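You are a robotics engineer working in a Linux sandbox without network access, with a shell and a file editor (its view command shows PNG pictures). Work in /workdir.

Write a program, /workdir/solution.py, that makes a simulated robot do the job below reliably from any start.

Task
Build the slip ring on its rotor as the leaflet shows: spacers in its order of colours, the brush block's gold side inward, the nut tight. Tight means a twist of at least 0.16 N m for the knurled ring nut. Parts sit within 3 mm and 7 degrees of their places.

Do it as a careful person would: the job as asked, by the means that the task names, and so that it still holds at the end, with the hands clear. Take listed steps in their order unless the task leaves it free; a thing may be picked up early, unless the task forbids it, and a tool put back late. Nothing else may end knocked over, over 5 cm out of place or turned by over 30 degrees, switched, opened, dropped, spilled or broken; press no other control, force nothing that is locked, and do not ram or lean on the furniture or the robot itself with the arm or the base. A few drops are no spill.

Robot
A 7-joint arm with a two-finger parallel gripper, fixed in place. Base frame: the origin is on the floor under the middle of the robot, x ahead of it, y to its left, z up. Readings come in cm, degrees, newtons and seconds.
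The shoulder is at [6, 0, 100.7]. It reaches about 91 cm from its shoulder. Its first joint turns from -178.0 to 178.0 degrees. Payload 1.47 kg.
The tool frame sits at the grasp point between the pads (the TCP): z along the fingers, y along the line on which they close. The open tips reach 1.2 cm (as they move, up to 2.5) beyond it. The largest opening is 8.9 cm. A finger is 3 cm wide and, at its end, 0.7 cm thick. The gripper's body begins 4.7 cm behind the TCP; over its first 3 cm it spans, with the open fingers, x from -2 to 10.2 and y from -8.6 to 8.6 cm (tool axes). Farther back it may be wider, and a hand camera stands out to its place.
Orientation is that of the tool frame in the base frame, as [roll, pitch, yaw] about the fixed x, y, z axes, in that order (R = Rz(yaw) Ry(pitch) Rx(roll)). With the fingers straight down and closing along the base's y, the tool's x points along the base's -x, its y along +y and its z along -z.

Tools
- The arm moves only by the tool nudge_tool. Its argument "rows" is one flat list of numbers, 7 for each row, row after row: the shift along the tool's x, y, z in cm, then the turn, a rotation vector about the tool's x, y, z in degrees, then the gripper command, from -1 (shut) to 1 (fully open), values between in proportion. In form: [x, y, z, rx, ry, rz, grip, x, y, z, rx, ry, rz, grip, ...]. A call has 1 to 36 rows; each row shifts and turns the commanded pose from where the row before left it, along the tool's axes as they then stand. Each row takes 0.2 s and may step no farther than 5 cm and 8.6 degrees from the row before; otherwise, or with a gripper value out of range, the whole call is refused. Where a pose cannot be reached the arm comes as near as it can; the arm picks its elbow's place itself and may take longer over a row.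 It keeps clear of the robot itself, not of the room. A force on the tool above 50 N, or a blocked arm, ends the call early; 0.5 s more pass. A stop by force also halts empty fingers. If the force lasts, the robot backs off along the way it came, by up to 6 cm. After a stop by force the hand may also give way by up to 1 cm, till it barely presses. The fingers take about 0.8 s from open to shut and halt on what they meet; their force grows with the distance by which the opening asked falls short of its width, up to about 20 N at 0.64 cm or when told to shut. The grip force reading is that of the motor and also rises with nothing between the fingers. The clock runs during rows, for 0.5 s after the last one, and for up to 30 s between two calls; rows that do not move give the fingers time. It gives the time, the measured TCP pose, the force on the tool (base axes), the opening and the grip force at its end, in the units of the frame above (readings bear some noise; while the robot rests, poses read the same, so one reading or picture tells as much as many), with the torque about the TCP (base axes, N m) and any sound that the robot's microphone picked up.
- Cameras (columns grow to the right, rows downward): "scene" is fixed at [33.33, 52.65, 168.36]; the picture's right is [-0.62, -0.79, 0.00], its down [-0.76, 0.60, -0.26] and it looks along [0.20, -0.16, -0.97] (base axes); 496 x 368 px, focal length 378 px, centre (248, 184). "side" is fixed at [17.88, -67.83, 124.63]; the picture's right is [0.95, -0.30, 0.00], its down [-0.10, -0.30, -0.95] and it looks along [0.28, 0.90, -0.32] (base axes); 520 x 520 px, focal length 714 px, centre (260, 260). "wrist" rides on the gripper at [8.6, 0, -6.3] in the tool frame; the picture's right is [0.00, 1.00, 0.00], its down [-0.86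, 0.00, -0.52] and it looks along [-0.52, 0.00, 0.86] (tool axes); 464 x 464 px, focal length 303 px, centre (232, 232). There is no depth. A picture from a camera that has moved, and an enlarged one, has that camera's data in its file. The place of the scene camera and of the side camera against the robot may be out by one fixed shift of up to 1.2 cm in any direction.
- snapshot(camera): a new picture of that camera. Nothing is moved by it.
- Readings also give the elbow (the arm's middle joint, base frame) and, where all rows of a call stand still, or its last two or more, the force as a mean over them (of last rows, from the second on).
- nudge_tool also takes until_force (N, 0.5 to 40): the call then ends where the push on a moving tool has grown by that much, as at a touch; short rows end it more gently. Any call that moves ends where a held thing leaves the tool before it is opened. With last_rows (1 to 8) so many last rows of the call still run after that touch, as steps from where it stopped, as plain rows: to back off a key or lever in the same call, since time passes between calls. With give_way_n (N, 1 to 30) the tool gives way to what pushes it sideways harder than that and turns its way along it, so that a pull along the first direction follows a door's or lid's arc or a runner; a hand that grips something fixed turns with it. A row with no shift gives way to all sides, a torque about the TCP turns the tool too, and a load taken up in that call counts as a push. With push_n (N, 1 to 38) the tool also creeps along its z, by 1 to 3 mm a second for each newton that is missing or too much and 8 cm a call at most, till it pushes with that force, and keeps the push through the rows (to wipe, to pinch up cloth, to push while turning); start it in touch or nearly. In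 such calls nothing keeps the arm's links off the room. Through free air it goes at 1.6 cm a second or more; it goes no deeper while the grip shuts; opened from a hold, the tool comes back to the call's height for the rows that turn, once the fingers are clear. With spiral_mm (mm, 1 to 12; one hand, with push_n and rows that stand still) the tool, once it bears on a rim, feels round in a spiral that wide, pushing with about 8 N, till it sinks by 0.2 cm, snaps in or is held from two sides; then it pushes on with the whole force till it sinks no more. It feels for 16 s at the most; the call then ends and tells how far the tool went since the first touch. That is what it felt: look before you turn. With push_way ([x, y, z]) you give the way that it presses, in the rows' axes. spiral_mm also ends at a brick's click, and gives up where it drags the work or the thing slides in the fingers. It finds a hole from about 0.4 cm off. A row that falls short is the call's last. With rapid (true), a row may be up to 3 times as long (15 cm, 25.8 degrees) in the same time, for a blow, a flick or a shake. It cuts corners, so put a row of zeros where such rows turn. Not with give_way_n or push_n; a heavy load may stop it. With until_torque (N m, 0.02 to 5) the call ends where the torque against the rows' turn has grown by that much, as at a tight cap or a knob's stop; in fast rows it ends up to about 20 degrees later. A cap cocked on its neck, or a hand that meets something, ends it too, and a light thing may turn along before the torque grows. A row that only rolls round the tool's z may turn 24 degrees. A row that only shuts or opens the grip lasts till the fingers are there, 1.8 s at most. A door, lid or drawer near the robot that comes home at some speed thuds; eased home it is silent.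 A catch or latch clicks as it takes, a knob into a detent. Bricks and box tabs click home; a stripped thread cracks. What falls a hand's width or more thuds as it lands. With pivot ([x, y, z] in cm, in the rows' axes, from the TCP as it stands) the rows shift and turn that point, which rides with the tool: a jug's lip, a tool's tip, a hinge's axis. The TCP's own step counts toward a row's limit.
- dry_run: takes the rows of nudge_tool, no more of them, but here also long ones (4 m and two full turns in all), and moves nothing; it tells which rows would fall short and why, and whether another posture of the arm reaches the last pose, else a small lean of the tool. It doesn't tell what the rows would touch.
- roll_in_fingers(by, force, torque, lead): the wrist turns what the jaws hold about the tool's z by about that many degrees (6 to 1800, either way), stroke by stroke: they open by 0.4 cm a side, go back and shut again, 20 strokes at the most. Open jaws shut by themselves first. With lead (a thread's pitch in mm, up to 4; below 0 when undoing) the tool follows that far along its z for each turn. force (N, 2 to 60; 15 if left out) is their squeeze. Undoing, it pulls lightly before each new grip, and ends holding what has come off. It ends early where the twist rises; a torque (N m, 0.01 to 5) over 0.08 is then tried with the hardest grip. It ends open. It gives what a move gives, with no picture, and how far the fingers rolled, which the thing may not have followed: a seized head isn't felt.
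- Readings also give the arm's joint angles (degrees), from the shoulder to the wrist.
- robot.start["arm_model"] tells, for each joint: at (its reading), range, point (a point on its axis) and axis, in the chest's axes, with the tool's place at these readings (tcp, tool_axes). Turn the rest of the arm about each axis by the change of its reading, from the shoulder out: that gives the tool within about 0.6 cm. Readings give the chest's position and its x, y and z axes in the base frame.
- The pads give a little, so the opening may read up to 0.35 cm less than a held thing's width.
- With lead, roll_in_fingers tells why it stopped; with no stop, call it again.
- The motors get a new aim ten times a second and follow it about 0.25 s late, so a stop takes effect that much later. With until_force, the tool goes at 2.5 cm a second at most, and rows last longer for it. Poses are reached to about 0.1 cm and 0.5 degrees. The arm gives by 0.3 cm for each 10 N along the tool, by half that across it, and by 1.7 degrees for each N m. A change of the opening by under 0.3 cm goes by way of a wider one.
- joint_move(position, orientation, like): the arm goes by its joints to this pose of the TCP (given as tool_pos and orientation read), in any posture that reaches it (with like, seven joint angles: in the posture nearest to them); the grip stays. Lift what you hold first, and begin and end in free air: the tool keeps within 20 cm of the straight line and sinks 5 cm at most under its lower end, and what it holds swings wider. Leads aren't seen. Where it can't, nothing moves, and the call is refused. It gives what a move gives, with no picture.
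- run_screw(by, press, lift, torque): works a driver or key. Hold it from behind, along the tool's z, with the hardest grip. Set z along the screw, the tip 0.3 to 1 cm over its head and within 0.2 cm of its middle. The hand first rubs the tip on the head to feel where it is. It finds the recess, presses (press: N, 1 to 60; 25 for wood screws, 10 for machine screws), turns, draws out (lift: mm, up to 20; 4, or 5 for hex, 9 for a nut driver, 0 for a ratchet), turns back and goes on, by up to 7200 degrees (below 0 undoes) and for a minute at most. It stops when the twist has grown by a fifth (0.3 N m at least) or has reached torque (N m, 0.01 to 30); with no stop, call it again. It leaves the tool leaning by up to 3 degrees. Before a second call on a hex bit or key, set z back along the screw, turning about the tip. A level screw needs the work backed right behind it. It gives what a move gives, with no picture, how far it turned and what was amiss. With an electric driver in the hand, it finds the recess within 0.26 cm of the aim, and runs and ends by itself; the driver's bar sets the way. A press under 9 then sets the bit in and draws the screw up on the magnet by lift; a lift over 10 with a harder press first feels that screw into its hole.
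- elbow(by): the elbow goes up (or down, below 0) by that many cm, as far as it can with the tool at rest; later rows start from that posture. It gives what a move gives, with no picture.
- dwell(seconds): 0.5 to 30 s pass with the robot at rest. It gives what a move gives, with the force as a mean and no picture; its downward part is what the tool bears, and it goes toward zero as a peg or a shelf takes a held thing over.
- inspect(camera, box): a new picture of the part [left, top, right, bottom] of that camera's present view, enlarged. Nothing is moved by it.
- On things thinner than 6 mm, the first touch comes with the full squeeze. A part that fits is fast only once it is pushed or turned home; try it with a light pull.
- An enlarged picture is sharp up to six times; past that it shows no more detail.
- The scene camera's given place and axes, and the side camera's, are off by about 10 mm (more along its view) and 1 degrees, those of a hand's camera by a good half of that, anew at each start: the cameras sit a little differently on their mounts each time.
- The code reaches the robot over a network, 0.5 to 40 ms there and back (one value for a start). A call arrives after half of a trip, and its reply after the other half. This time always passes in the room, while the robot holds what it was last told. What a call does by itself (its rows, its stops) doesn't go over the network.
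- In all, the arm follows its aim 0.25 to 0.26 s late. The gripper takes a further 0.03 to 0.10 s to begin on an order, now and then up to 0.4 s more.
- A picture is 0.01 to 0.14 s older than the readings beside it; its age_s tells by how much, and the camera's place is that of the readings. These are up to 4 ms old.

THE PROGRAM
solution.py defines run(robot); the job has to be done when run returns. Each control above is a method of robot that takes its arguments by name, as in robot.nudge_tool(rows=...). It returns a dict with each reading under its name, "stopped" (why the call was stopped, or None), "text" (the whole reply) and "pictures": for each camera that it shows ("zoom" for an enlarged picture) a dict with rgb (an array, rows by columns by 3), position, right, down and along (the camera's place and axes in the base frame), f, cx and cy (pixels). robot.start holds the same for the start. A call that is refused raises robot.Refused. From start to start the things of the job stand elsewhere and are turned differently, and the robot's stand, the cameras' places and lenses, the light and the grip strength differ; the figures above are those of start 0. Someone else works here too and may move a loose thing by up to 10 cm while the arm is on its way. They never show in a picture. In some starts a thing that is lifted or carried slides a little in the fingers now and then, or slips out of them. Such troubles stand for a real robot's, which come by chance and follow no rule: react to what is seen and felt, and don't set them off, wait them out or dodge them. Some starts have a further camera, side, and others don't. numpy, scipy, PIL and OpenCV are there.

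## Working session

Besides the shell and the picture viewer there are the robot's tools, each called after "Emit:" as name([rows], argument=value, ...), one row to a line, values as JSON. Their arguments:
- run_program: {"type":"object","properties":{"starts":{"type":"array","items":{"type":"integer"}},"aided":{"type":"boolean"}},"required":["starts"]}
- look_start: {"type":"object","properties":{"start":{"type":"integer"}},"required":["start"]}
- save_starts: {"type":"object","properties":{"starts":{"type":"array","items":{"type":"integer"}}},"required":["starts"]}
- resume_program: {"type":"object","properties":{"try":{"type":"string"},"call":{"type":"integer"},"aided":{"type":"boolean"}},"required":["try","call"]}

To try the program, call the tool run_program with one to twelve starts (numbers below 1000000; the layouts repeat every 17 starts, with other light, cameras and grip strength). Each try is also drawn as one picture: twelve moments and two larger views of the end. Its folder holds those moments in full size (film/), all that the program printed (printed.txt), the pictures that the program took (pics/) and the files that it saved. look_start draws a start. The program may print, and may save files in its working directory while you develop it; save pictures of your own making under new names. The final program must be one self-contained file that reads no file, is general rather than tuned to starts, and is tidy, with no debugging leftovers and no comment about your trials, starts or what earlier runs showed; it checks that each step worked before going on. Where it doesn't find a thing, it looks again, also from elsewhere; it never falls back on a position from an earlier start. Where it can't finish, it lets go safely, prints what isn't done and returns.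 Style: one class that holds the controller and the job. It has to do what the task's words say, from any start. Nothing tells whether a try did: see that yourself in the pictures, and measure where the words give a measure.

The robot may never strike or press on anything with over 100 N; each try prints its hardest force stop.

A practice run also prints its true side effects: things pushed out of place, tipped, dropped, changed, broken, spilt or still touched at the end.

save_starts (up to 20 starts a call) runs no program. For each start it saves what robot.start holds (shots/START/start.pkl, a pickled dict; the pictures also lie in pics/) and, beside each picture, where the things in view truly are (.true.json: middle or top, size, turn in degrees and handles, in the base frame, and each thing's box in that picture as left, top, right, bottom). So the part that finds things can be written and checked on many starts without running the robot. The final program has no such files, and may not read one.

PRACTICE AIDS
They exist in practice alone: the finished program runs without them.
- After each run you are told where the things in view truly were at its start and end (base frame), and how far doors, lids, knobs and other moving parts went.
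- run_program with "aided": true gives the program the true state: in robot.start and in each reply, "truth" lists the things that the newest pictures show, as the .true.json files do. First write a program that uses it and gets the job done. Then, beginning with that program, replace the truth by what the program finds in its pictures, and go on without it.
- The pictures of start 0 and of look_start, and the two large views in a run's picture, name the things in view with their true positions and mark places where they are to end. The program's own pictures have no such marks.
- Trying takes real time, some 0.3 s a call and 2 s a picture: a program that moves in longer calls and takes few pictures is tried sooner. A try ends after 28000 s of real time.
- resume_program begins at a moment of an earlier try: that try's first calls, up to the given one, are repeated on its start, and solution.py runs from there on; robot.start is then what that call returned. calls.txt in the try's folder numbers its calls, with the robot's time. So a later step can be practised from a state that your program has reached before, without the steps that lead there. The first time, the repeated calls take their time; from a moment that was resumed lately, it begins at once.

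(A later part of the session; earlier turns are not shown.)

```bash
cd /workdir && grep -n -E "^(import|from|class|def) " solution.py; echo ---; grep -n -E "open\(|truth|imwrite|\.save|pickle|np\.load|imread|time\.sleep" solution.py; echo ---; grep -n "print(" solution.py; echo ---; grep -n -i -E "#.*(start [0-9]|run [0-9]|trial|earlier run|debug|todo)" solution.py; echo ---; python3 -m pyflakes solution.py 2>&1 | head; sed -n 1,70p solution.py
```

```text
2:from contextlib import suppress
3:from types import SimpleNamespace as Record
5:import cv2
6:import numpy as np
7:from scipy.ndimage import gaussian_filter1d, maximum_filter
8:from scipy.optimize import least_squares
9:from scipy.spatial.transform import Rotation
52:def wrap(degrees):
56:def heading(degrees):
61:def upright(x, y, z, yaw=0.0):
65:def standing(p):
74:def leaning(p, middle):
80:def posed(outline, pose):
84:def circle(centre, radius, angles, axes=np.eye(3)):
89:def segment(a, b, count):
94:def box_faces(x0, x1, y0, y1, z0, z1):
99:def lathe_faces(*profile, sides=48):
108:def make_view(picture, mount):
116:def remount(view, mount):
124:def project(view, points):
129:def unproject(view, pixels, z):
135:def triangulate(views, pixels):
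144:def pixels_per_cm(view, point):
148:def in_frame(view, pixels, margin=2):
153:def sample(image, pixels):
159:def plan_view(view, z, scale, limit=42):
173:def paint(view, faces, fine=1):
181:def shown(view, pixels):
185:def hsv(rgb):
189:def blobs(mask):
194:def darkness(rgb):
198:def blueness(rgb):
202:def greyness(rgb):
208:def orangeness(rgb):
212:def tones(rgb):
218:def directions(view, outline):
225:def solid(shade, *faces, above=-1.0):
245:def edge_on(view, pose):
251:def ring_shape(kind, mounted=False):
288:def post(radius, low, high):
292:def find_edges(view, image, outline, sides, reach):
316:def fit_pose(views, shape, pose_of, guess, reaches, slack=None):
351:def search_pose(views, shape, pose_of, seeds, spread, slack=None):
379:def resting_ways(kind):
395:def edge_field(image, valid):
404:def circle_score(field, radius, width=0.7):
413:def peaks(score, least, spacing):
418:def colour_name(rgb):
429:def ring_kind(view, top, radius):
445:def ring_colour(view, middle, axes):
452:def find_rings(view, table, scale=9):
472:def find_plate(view, table):
494:def find_housings(view, table):
506:def orange_mask(view):
511:def find_blocks(view, table):
522:def find_strays(view, table):
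530:def sight_flange(view, foot):
540:def group(rings, within):
552:def calibrate(rings, marks, mount, table, within):
578:def read_leaflet(view, pose):
606:def leaflet_pose(first, second, table):
615:def on_its_head(views, p):
624:def block_metal(view, pose, heights):
634:def block_face(view, pose):
644:def block_end(view, pose):
653:def tool_axes(yaw, tilt):
659:def tip_depth(gap):
664:def hand_boxes(gap):
675:def hand_points(gap):
681:def pinch(point, width, yaw, tilt, dip=0.13):
692:class SlipRingJob:
1782:def run(robot):
---
---
742:            print("A part has slipped out of the fingers.")
1776:            print("The slip ring is built and its nut is tight.")
1778:            print(f"Stopped at {steps[0]}: {trouble}. Not done: {', '.join(steps)}.")
---
---
python3.13: No module named pyflakes
"""Builds a slip ring on its rotor as the leaflet shows. Lengths are in cm, angles in degrees."""
from contextlib import suppress
from types import SimpleNamespace as Record

import cv2
import numpy as np
from scipy.ndimage import gaussian_filter1d, maximum_filter
from scipy.optimize import least_squares
from scipy.spatial.transform import Rotation

UP = np.array([0.0, 0.0, 1.0])

# The hand, with its camera's place and direction in the tool frame.
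FULL_GAP = 8.9
CAMERA = np.array([8.6, 0.0, -6.3])
GAZE = np.array([-0.5176, 0.0, 0.8556])

# The kit: parts as (radius, height), the rotor's heights above the bench.
HUES = {"red": (357, 14), "purple": (290, 35), "green": (135, 40), "blue": (222, 25)}
RINGS = {"bearing": (1.6, 1.0), "brass": (1.4, 0.9), "cover": (2.05, 0.8), "nut": (1.5, 1.2),
         **{colour: (1.5, 0.8) for colour in HUES}}
SIZES = {**RINGS, "housing": (3.5, 7.9), "block": (1.2, 6.6)}
OUTLINES = {"housing": [(2.5, 7.9), (3.6, 5.7)], "block": [(1.3, 7.1), (2.8, 1.9)]}    # with pocket or stand
BORE = 0.63
HOUSING_HEIGHT = 7.9
BLOCK_HEIGHT = 6.6
POCKET = Record(out=2.6, back=3.3, floor=0.8, top=5.6)
FLANGE_MIDDLE = 2.1
FLANGE_TOP = 2.4
SHAFT_TOP = 12.3
NUT_PITCH_MM = 1.0
NUT_TORQUES = (0.2,) * 6 + (0.18,) * 3 + (0.17,) * 2    # N m, call by call; a weak grip may slip before the higher one

# How far the fit of a fallen part may stray from its guess: x, y, z, the way and angle of its lean, its spin.
FALLEN_SLACK = (1, 1, 0.3, 10, 5, 10)

# The bench's rough height, which the calibration refines.
BENCH = 74.0

# The leaflet: its lean, half its width, its height, its line spacing, and how far right of its middle the spacers show.
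LEAN = np.radians(30)
LEAFLET = Record(half=21.3, top=28, line=8.8, icons=4.05)

# What stands round the rotor, placed (back, left) from it. Boxes have half their depth and width, and their height:
# the holder's plate and socket, then a tray and a row of sockets of the neighbouring jobs, whose leaflets follow.
FIXED_BOXES = ((0, 0, 3.5, 5, 0.5), (0, 0, 2.9, 2.9, 1.8), (-8, 42.5, 5.5, 7, 3), (20, -49, 5, 20, 7))
OTHER_LEAFLETS = ((8, 57), (22, -57))


# Geometry

def wrap(degrees):
    return (degrees + 180) % 360 - 180


def heading(degrees):
    a = np.radians(degrees)
    return np.stack([np.cos(a), np.sin(a), 0 * a], -1)


def upright(x, y, z, yaw=0.0):
    return Record(origin=np.array([x, y, z], float), axes=np.array([heading(yaw), heading(yaw + 90), UP]))


def standing(p):
    """A pose from x, y, z and yaw; two more angles tip it about its x and y, where tall parts are held."""
    pose = upright(*p[:4])
    if len(p) > 4:
        pose.axes = Rotation.from_rotvec(p[4:] @ pose.axes[:2], degrees=True).apply(pose.axes)
        pose.origin += 5.5 * (UP - pose.axes[2])
```

View /workdir/runs/052_start9028/film.png

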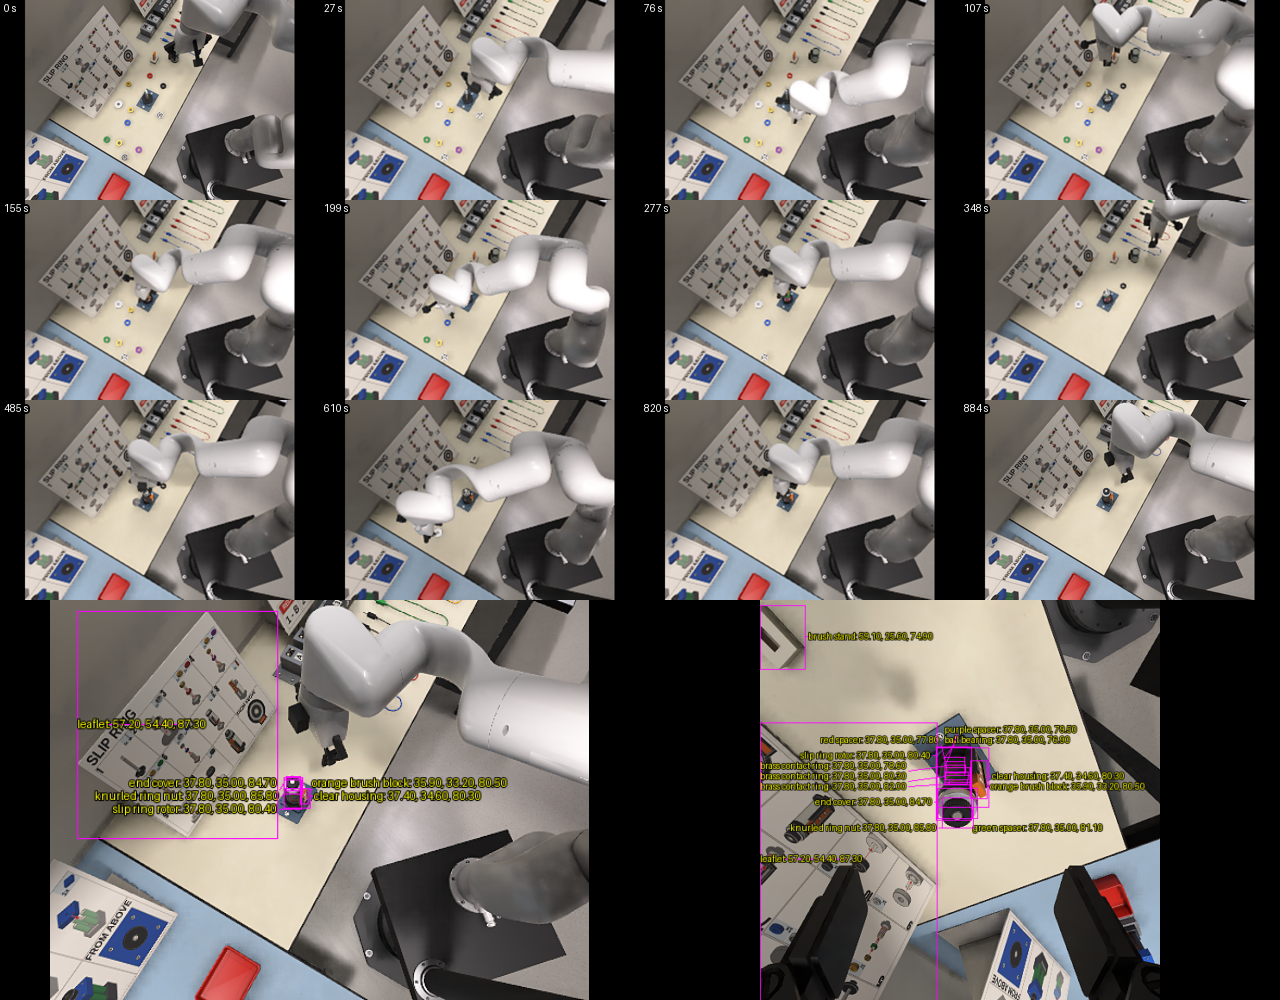

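```bash
cd /workdir && md5sum solution.py && for d in runs/050_* runs/051_* runs/052_*; do echo "$d $(md5sum < $d/solution.py | cut -c1-8) slips=$(grep -c slipped $d/printed.txt) | $(tail -1 $d/printed.txt)"; done; sed -n 1715,1783p solution.py
```

```text
ef2adb4a5b1b6c4f1439f4a68ec94808  solution.py
runs/050_start9013 ef2adb4a slips=0 | The slip ring is built and its nut is tight.
runs/050_start9014 ef2adb4a slips=1 | The slip ring is built and its nut is tight.
runs/050_start9015 ef2adb4a slips=0 | The slip ring is built and its nut is tight.
runs/050_start9016 ef2adb4a slips=1 | The slip ring is built and its nut is tight.
runs/050_start9017 ef2adb4a slips=0 | The slip ring is built and its nut is tight.
runs/050_start9018 ef2adb4a slips=0 | The slip ring is built and its nut is tight.
runs/051_start9019 ef2adb4a slips=3 | The slip ring is built and its nut is tight.
runs/051_start9020 ef2adb4a slips=0 | The slip ring is built and its nut is tight.
runs/051_start9021 ef2adb4a slips=0 | The slip ring is built and its nut is tight.
runs/051_start9022 ef2adb4a slips=0 | The slip ring is built and its nut is tight.
runs/051_start9023 ef2adb4a slips=0 | The slip ring is built and its nut is tight.
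runs/051_start9024 ef2adb4a slips=0 | The slip ring is built and its nut is tight.
runs/052_start9025 ef2adb4a slips=0 | The slip ring is built and its nut is tight.
runs/052_start9026 ef2adb4a slips=1 | The slip ring is built and its nut is tight.
runs/052_start9027 ef2adb4a slips=0 | The slip ring is built and its nut is tight.
runs/052_start9028 ef2adb4a slips=1 | The slip ring is built and its nut is tight.
runs/052_start9029 ef2adb4a slips=0 | The slip ring is built and its nut is tight.
runs/052_start9030 ef2adb4a slips=0 | The slip ring is built and its nut is tight.
                hold = self.take_fallen(kind, pose)
                if hold is None:
                    missed.append(pose.middle)
                else:
                    self.set_upright(kind, hold)
            near = self.position + tip_depth(self.gap) * self.axes[2]
            self.release()
            self.move(self.position, tilt=0)
        raise RuntimeError("it has fallen and could not be set upright")

    # The job

    def survey(self):
        views = [self.find_rotor()]
        views += self.overview(18) + self.overview(-17)
        self.calibrate_camera(views)
        order = self.read_order()
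        self.notice(views)
        return order

    def add(self, kind):
        """Takes a part, puts it in and checks its seat. One that slips out or does not go in is taken again."""
        take, put, seat = {"housing": (self.take_housing, self.put_housing, self.seat_housing),
                           "block": (self.take_block, self.put_block, self.seat_block),
                           "nut": (self.take_ring, self.put_ring, self.seat_nut),
                           }.get(kind, (self.take_ring, self.put_ring, self.seat_ring))
        for _ in range(8):
            if not self.fetch(kind, take):
                self.forget(Record(kind=kind), alike=True)
                self.retrieve(kind, self.foot)
                continue
            with suppress(InterruptedError):
                self.leave_edge()
                if not put(kind):
                    self.put_back()
                    continue
            left_at = self.position
            self.release()
            if np.linalg.norm((left_at - self.foot)[:2]) < 7 and seat(kind):
                self.stack += RINGS[kind][1] if kind in RINGS else 0
                self.done.append(kind)
                return
            self.retrieve(kind, left_at)
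        raise RuntimeError("it could not be put in its place")

    def withdraw(self):
        with suppress(InterruptedError):
            if self.held:
                self.put_back()
        self.rise()
        self.move([*self.position[:2], max(self.position[2], self.table + 26)])

    def run(self):
        steps = ["the whole slip ring"]
        try:
            first, second, third, fourth = self.survey()
            steps = ["bearing", first, "brass", second, "brass", third, "brass", fourth, "bearing",
                     "housing", "block", "cover", "nut"]
            while steps:
                self.add(steps[0])
                steps.pop(0)
            print("The slip ring is built and its nut is tight.")
        except (RuntimeError, InterruptedError, self.robot.Refused) as trouble:
            print(f"Stopped at {steps[0]}: {trouble}. Not done: {', '.join(steps)}.")
        self.withdraw()


def run(robot):
    SlipRingJob(robot).run()
```

```bash
cd /workdir && for d in runs/050_* runs/051_* runs/052_*; do echo "$d $(tail -1 $d/calls.txt) pics=$(ls $d/pics/*.png | wc -l)"; done; sed -n 728,750p solution.py; cat mont.py; ls runs/050_start9018/pics/*.png | xargs -n1 basename | tr '\n' ' '
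```

```text
runs/050_start9013 339 702.6 s nudge_tool pics=82
runs/050_start9014 366 752.7 s nudge_tool pics=89
runs/050_start9015 332 698.7 s nudge_tool pics=80
runs/050_start9016 362 766.2 s nudge_tool pics=93
runs/050_start9017 328 686.3 s nudge_tool pics=78
runs/050_start9018 388 793.5 s nudge_tool pics=90
runs/051_start9019 437 945.3 s nudge_tool pics=115
runs/051_start9020 339 688.5 s nudge_tool pics=81
runs/051_start9021 336 690.0 s nudge_tool pics=78
runs/051_start9022 327 689.8 s nudge_tool pics=82
runs/051_start9023 337 703.0 s nudge_tool pics=82
runs/051_start9024 334 682.5 s nudge_tool pics=83
runs/052_start9025 342 714.1 s nudge_tool pics=84
runs/052_start9026 378 767.8 s nudge_tool pics=90
runs/052_start9027 346 711.3 s nudge_tool pics=85
runs/052_start9028 417 884.4 s nudge_tool pics=107
runs/052_start9029 356 725.0 s nudge_tool pics=84
runs/052_start9030 348 732.1 s nudge_tool pics=82
    def bearing(self, point):
        return np.degrees(np.arctan2(point[1] - self.shoulder[1], point[0] - self.shoulder[0]))

    def unwound(self, position, yaw):
        """This yaw as the wrist gets there: by the shorter turn, unless that leads beyond its range."""
        bearing, near = self.bearing(position), self.yaw + wrap(yaw - self.yaw)
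        return near if abs(near - bearing) < 184 else bearing + wrap(yaw - bearing)

    def nudge(self, steps, **options):
        grip = 2 * self.opening / FULL_GAP - 1
        rows = [float(value) for step in steps for value in (*step, grip)]
        stopped = self.read(self.robot.nudge_tool(rows=rows, **options))["stopped"]
        if self.held and (self.gap < 0.4 or "left the tool" in str(stopped)):
            self.held = None
            print("A part has slipped out of the fingers.")
            raise InterruptedError("it slipped out of the fingers")
        return stopped

    def move(self, position, yaw=None, tilt=None, step=3.0, **options):
        """Goes in a straight line, bent inward where that is out of reach. Gives the reason if it was stopped."""
        yaw = self.unwound(position, self.yaw if yaw is None else yaw)
        start = np.array([*self.position, self.yaw, self.tilt])
        way = np.array([*position, yaw, self.tilt if tilt is None else tilt]) - start
import sys,glob
from PIL import Image,ImageDraw
d=glob.glob('runs/'+sys.argv[1]+'*')[0]+'/pics/'; s=int(sys.argv[2]); names=sys.argv[3:]; c=1500//s
W=Image.new('RGB',(c*s,-(-len(names)//c)*s))
for i,n in enumerate(names):
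    im=Image.open(glob.glob(d+n+'_*.png')[0]).convert('RGB').resize((s,s)); ImageDraw.Draw(im).text((3,3),n,fill=(255,0,0)); W.paste(im,((i%c)*s,(i//c)*s))
W.save('/tmp/m1.png')
000_scene.png 000_side.png 000_wrist.png 004_wrist.png 006_wrist.png 008_wrist.png 011_wrist.png 012_zoom.png 014_wrist.png 015_zoom.png 018_wrist.png 019_zoom.png 023_wrist.png 024_zoom.png 027_wrist.png 028_zoom.png 031_wrist.png 034_wrist.png 035_zoom.png 038_zoom.png 042_zoom.png 045_wrist.png 047_zoom.png 058_zoom.png 068_zoom.png 070_wrist.png 073_zoom.png 083_zoom.png 093_zoom.png 095_wrist.png 098_zoom.png 106_zoom.png 115_zoom.png 117_wrist.png 120_zoom.png 130_zoom.png 139_zoom.png 141_wrist.png 143_zoom.png 151_zoom.png 160_zoom.png 163_wrist.png 165_zoom.png 173_zoom.png 185_zoom.png 187_wrist.png 189_zoom.png 197_zoom.png 205_zoom.png 208_wrist.png 210_zoom.png 217_zoom.png 228_zoom.png 230_wrist.png 233_zoom.png 240_zoom.png 249_zoom.png 251_zoom.png 253_zoom.png 256_wrist.png 258_zoom.png 268_zoom.png 271_zoom.png 285_zoom.png 288_zoom.png 290_zoom.png 293_zoom.png 295_zoom.png 297_wrist.png 299_zoom.png 307_zoom.png 317_zoom.png 320_zoom.png 332_zoom.png 335_zoom.png 338_wrist.png 340_zoom.png 347_zoom.png 356_zoom.png 359_wrist.png 361_zoom.png 368_zoom.png 404_zoom.png 406_zoom.png 408_zoom.png 419_zoom.png 422_zoom.png 431_zoom.png 433_zoom.png 435_zoom.png 
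```

View /workdir/runs/050_start9018/film.png

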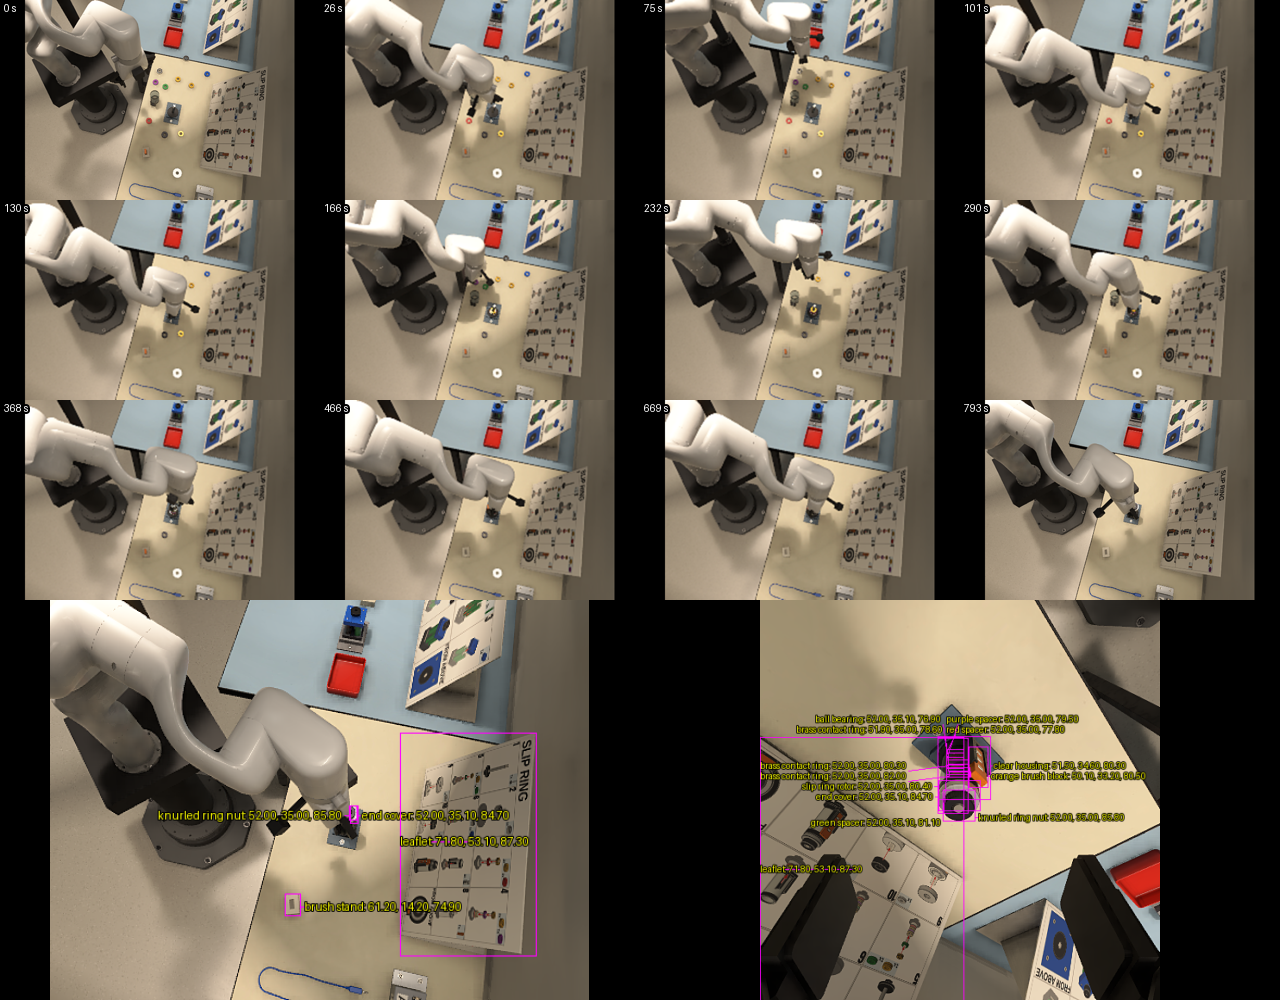

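```bash
cd /workdir && cat runs/050_start9018/printed.txt; sed -n '315,388p' runs/050_start9018/calls.txt | tr '\n' ';'; echo; python3 mont.py 050_start9018 300 368 404 406 408 419 422 431 433 435; grep -n "def seat_nut" solution.py; awk '/def seat_nut/{f=1} f{print; n++} n>75{exit}' solution.py; for d in runs/050_* runs/051_* runs/052_*; do echo -n "$(basename $d):$(grep -c roll_in $d/calls.txt) "; done
```

```text
The slip ring is built and its nut is tight.
315 518.2 s inspect;316 519.5 s nudge_tool;317 519.6 s snapshot;318 524.3 s nudge_tool;319 524.3 s inspect;320 526.0 s nudge_tool;321 526.7 s nudge_tool;322 528.2 s nudge_tool;323 529.3 s nudge_tool;324 531.5 s nudge_tool;325 532.8 s nudge_tool;326 532.8 s inspect;327 533.9 s nudge_tool;328 535.2 s nudge_tool;329 535.9 s nudge_tool;330 536.6 s nudge_tool;331 537.3 s nudge_tool;332 538.0 s nudge_tool;333 538.8 s nudge_tool;334 540.7 s nudge_tool;335 541.9 s nudge_tool;336 543.2 s nudge_tool;337 543.9 s nudge_tool;338 545.1 s nudge_tool;339 545.8 s nudge_tool;340 548.1 s nudge_tool;341 548.8 s nudge_tool;342 550.0 s nudge_tool;343 588.2 s roll_in_fingers;344 588.9 s nudge_tool;345 589.6 s nudge_tool;346 590.7 s nudge_tool;347 629.1 s roll_in_fingers;348 629.8 s nudge_tool;349 630.9 s nudge_tool;350 668.9 s roll_in_fingers;351 669.6 s nudge_tool;352 670.4 s nudge_tool;353 671.5 s nudge_tool;354 716.6 s roll_in_fingers;355 717.5 s nudge_tool;356 718.4 s nudge_tool;357 718.5 s inspect;358 722.8 s nudge_tool;359 722.8 s inspect;360 730.5 s nudge_tool;361 730.5 s inspect;362 735.4 s nudge_tool;363 738.1 s nudge_tool;364 738.8 s nudge_tool;365 740.5 s nudge_tool;366 742.1 s nudge_tool;367 742.8 s nudge_tool;368 743.5 s nudge_tool;369 744.4 s nudge_tool;370 745.8 s nudge_tool;371 749.7 s nudge_tool;372 749.7 s inspect;373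 757.5 s nudge_tool;374 757.5 s inspect;375 761.9 s nudge_tool;376 762.6 s nudge_tool;377 765.0 s nudge_tool;378 765.7 s nudge_tool;379 766.8 s nudge_tool;380 778.3 s roll_in_fingers;381 779.2 s nudge_tool;382 780.1 s nudge_tool;383 780.1 s inspect;384 784.7 s nudge_tool;385 784.7 s inspect;386 792.4 s nudge_tool;387 792.4 s inspect;388 793.5 s nudge_tool;
1502:    def seat_nut(self, kind):
    def seat_nut(self, kind):
        """Screws the nut down until the twist rises, and checks that it has come to rest on the cover.

        If that has turned the housing, the housing is turned back and the nut is tightened again.
        """
        for torque in NUT_TORQUES:
            if not self.grip_nut():
                self.release()
                return False
            reply = self.read(self.robot.roll_in_fingers(by=540, force=15, torque=torque, lead=NUT_PITCH_MM))
            if "rose to the torque" not in reply["text"]:
                continue
            self.release()
            lift = self.ring_lift(kind)
            if lift is not None and lift < 0.4:
                if self.block_lift() is None:
                    raise RuntimeError("it is tight, but the brush block is no longer seen in its pocket")
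                if self.housing_turn() < 4:
                    return True
                self.true_up_housing(self.block_lift)
        self.release()
        raise RuntimeError("it does not get tight")

    # Parts that have fallen

    def fallen_pose(self, kind, p, views, floor):
        """A fallen part's pose from a fit, with its middle and whether it stands; None if its colour is wrong."""
        half = SIZES[kind][1] / 2
        if kind == "block" and p[4] > 30 and sum(block_end(view, leaning(p, half)) for view in views) < 0:
            p[3:] = p[3] + 180, 180 - p[4], -p[5]
        pose = leaning(p, half)
        colour = kind if kind in HUES else None
        if kind in RINGS and all(ring_colour(view, p[:3], pose.axes) != colour for view in views):
            return None
        lean, lift = (21, 1.3) if kind == "block" else (7, 0.3)
        upward = abs(pose.axes[2, 2]) if kind in RINGS else pose.axes[2, 2]
        stands = upward > np.cos(np.radians(lean)) and p[2] < self.table + half + lift
        return Record(**vars(pose), middle=p[:3], stands=stands, floor=floor)

    def measure_fallen(self, kind, at):
        """The pose of a part that rests on the bench near this place in any way, or None.

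        Seen edge on, a ring is much like any pair of straight edges, so it has to show from other sides too.
        """
        shape, rests = resting_ways(kind)
        half = SIZES[kind][1] / 2
        seeds = [[*at[:2], self.table + height, way, lean, spin]
                 for height, lean, spin in rests for way in range(0, 360, 15)]
        spread, least = (1.3, 0.72) if kind in RINGS else (4.6, 0.47)

        def look(turned):
            return self.measure(shape, np.append(at[:2], self.table + 1.5), seeds, spread, FALLEN_SLACK,
                                lambda p: leaning(p, half), least, turned)

        p, views = look(0)
        if p is None or np.linalg.norm(p[:2] - self.foot[:2]) < max(half + 1, 3.2):
            return None
        if kind in RINGS and any(edge_on(view, leaning(p, half)) for view in views):
            again = look(90)[0]
            if again is None or np.linalg.norm(again[:3] - p[:3]) > 0.6:
                return None
        return self.fallen_pose(kind, p, views, self.table)

    def measure_perched(self, kind):
        """The pose of a ring that stands on top of the stack and leans on the shaft, or None.

        The rotor's own round edges resemble a ring, so only a very good fit counts.
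        """
        shape, rests = resting_ways(kind)
        top = self.foot + self.stack * UP
        views = [self.picture(top + 1.5 * UP, 5) for side in (-140, -70, 0, 70, 140) if self.aim(top, side, -5, 26)]
        best, least = None, 0.79
        for way in range(0, 360, 45) if len(views) >= 2 else ():
            facing = sorted(views, key=lambda view: -view.pos @ heading(way))[:2]
            seeds = [[*top + 1.1 * heading(way) + height * UP, way + turn, lean, 0]
                     for height, lean, _ in rests if lean > 20 for turn in (-15, 0, 15)]
050_start9013:4 050_start9014:4 050_start9015:4 050_start9016:4 050_start9017:4 050_start9018:5 051_start9019:5 051_start9020:4 051_start9021:4 051_start9022:4 051_start9023:4 051_start9024:4 052_start9025:4 052_start9026:4 052_start9027:5 052_start9028:4 052_start9029:4 052_start9030:4 
```

View /tmp/m1.png

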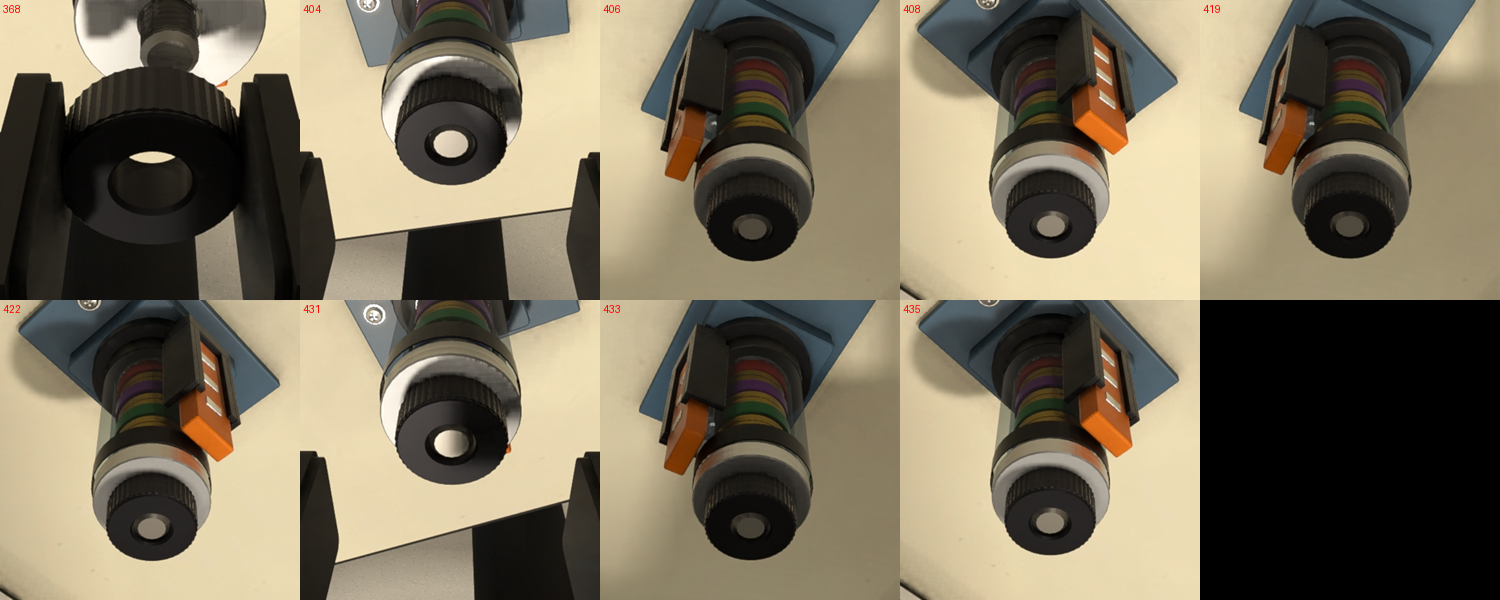

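```bash
cd /workdir && for d in runs/051_start9019 runs/052_start9027; do echo $d; awk '/roll_in/{f=1} f{printf "%s:%s ", $2, substr($4,1,4)}' $d/calls.txt; echo; done; md5sum solution.py
```

```text
runs/051_start9019
796.9:roll 797.6:nudg 798.8:nudg 828.8:roll 829.5:nudg 830.7:nudg 877.3:roll 878.0:nudg 878.9:nudg 917.4:roll 918.1:nudg 919.0:nudg 930.4:roll 931.4:nudg 932.3:nudg 932.3:insp 936.4:nudg 936.5:insp 944.2:nudg 944.2:insp 945.3:nudg 
runs/052_start9027
552.6:roll 553.4:nudg 554.8:nudg 592.9:roll 593.7:nudg 594.4:nudg 595.1:nudg 595.8:nudg 596.5:nudg 597.6:nudg 635.4:roll 636.1:nudg 637.2:nudg 674.6:roll 675.3:nudg 676.4:nudg 696.0:roll 696.9:nudg 697.8:nudg 697.8:insp 702.4:nudg 702.4:insp 710.1:nudg 710.1:insp 711.3:nudg 
ef2adb4a5b1b6c4f1439f4a68ec94808  solution.py
```

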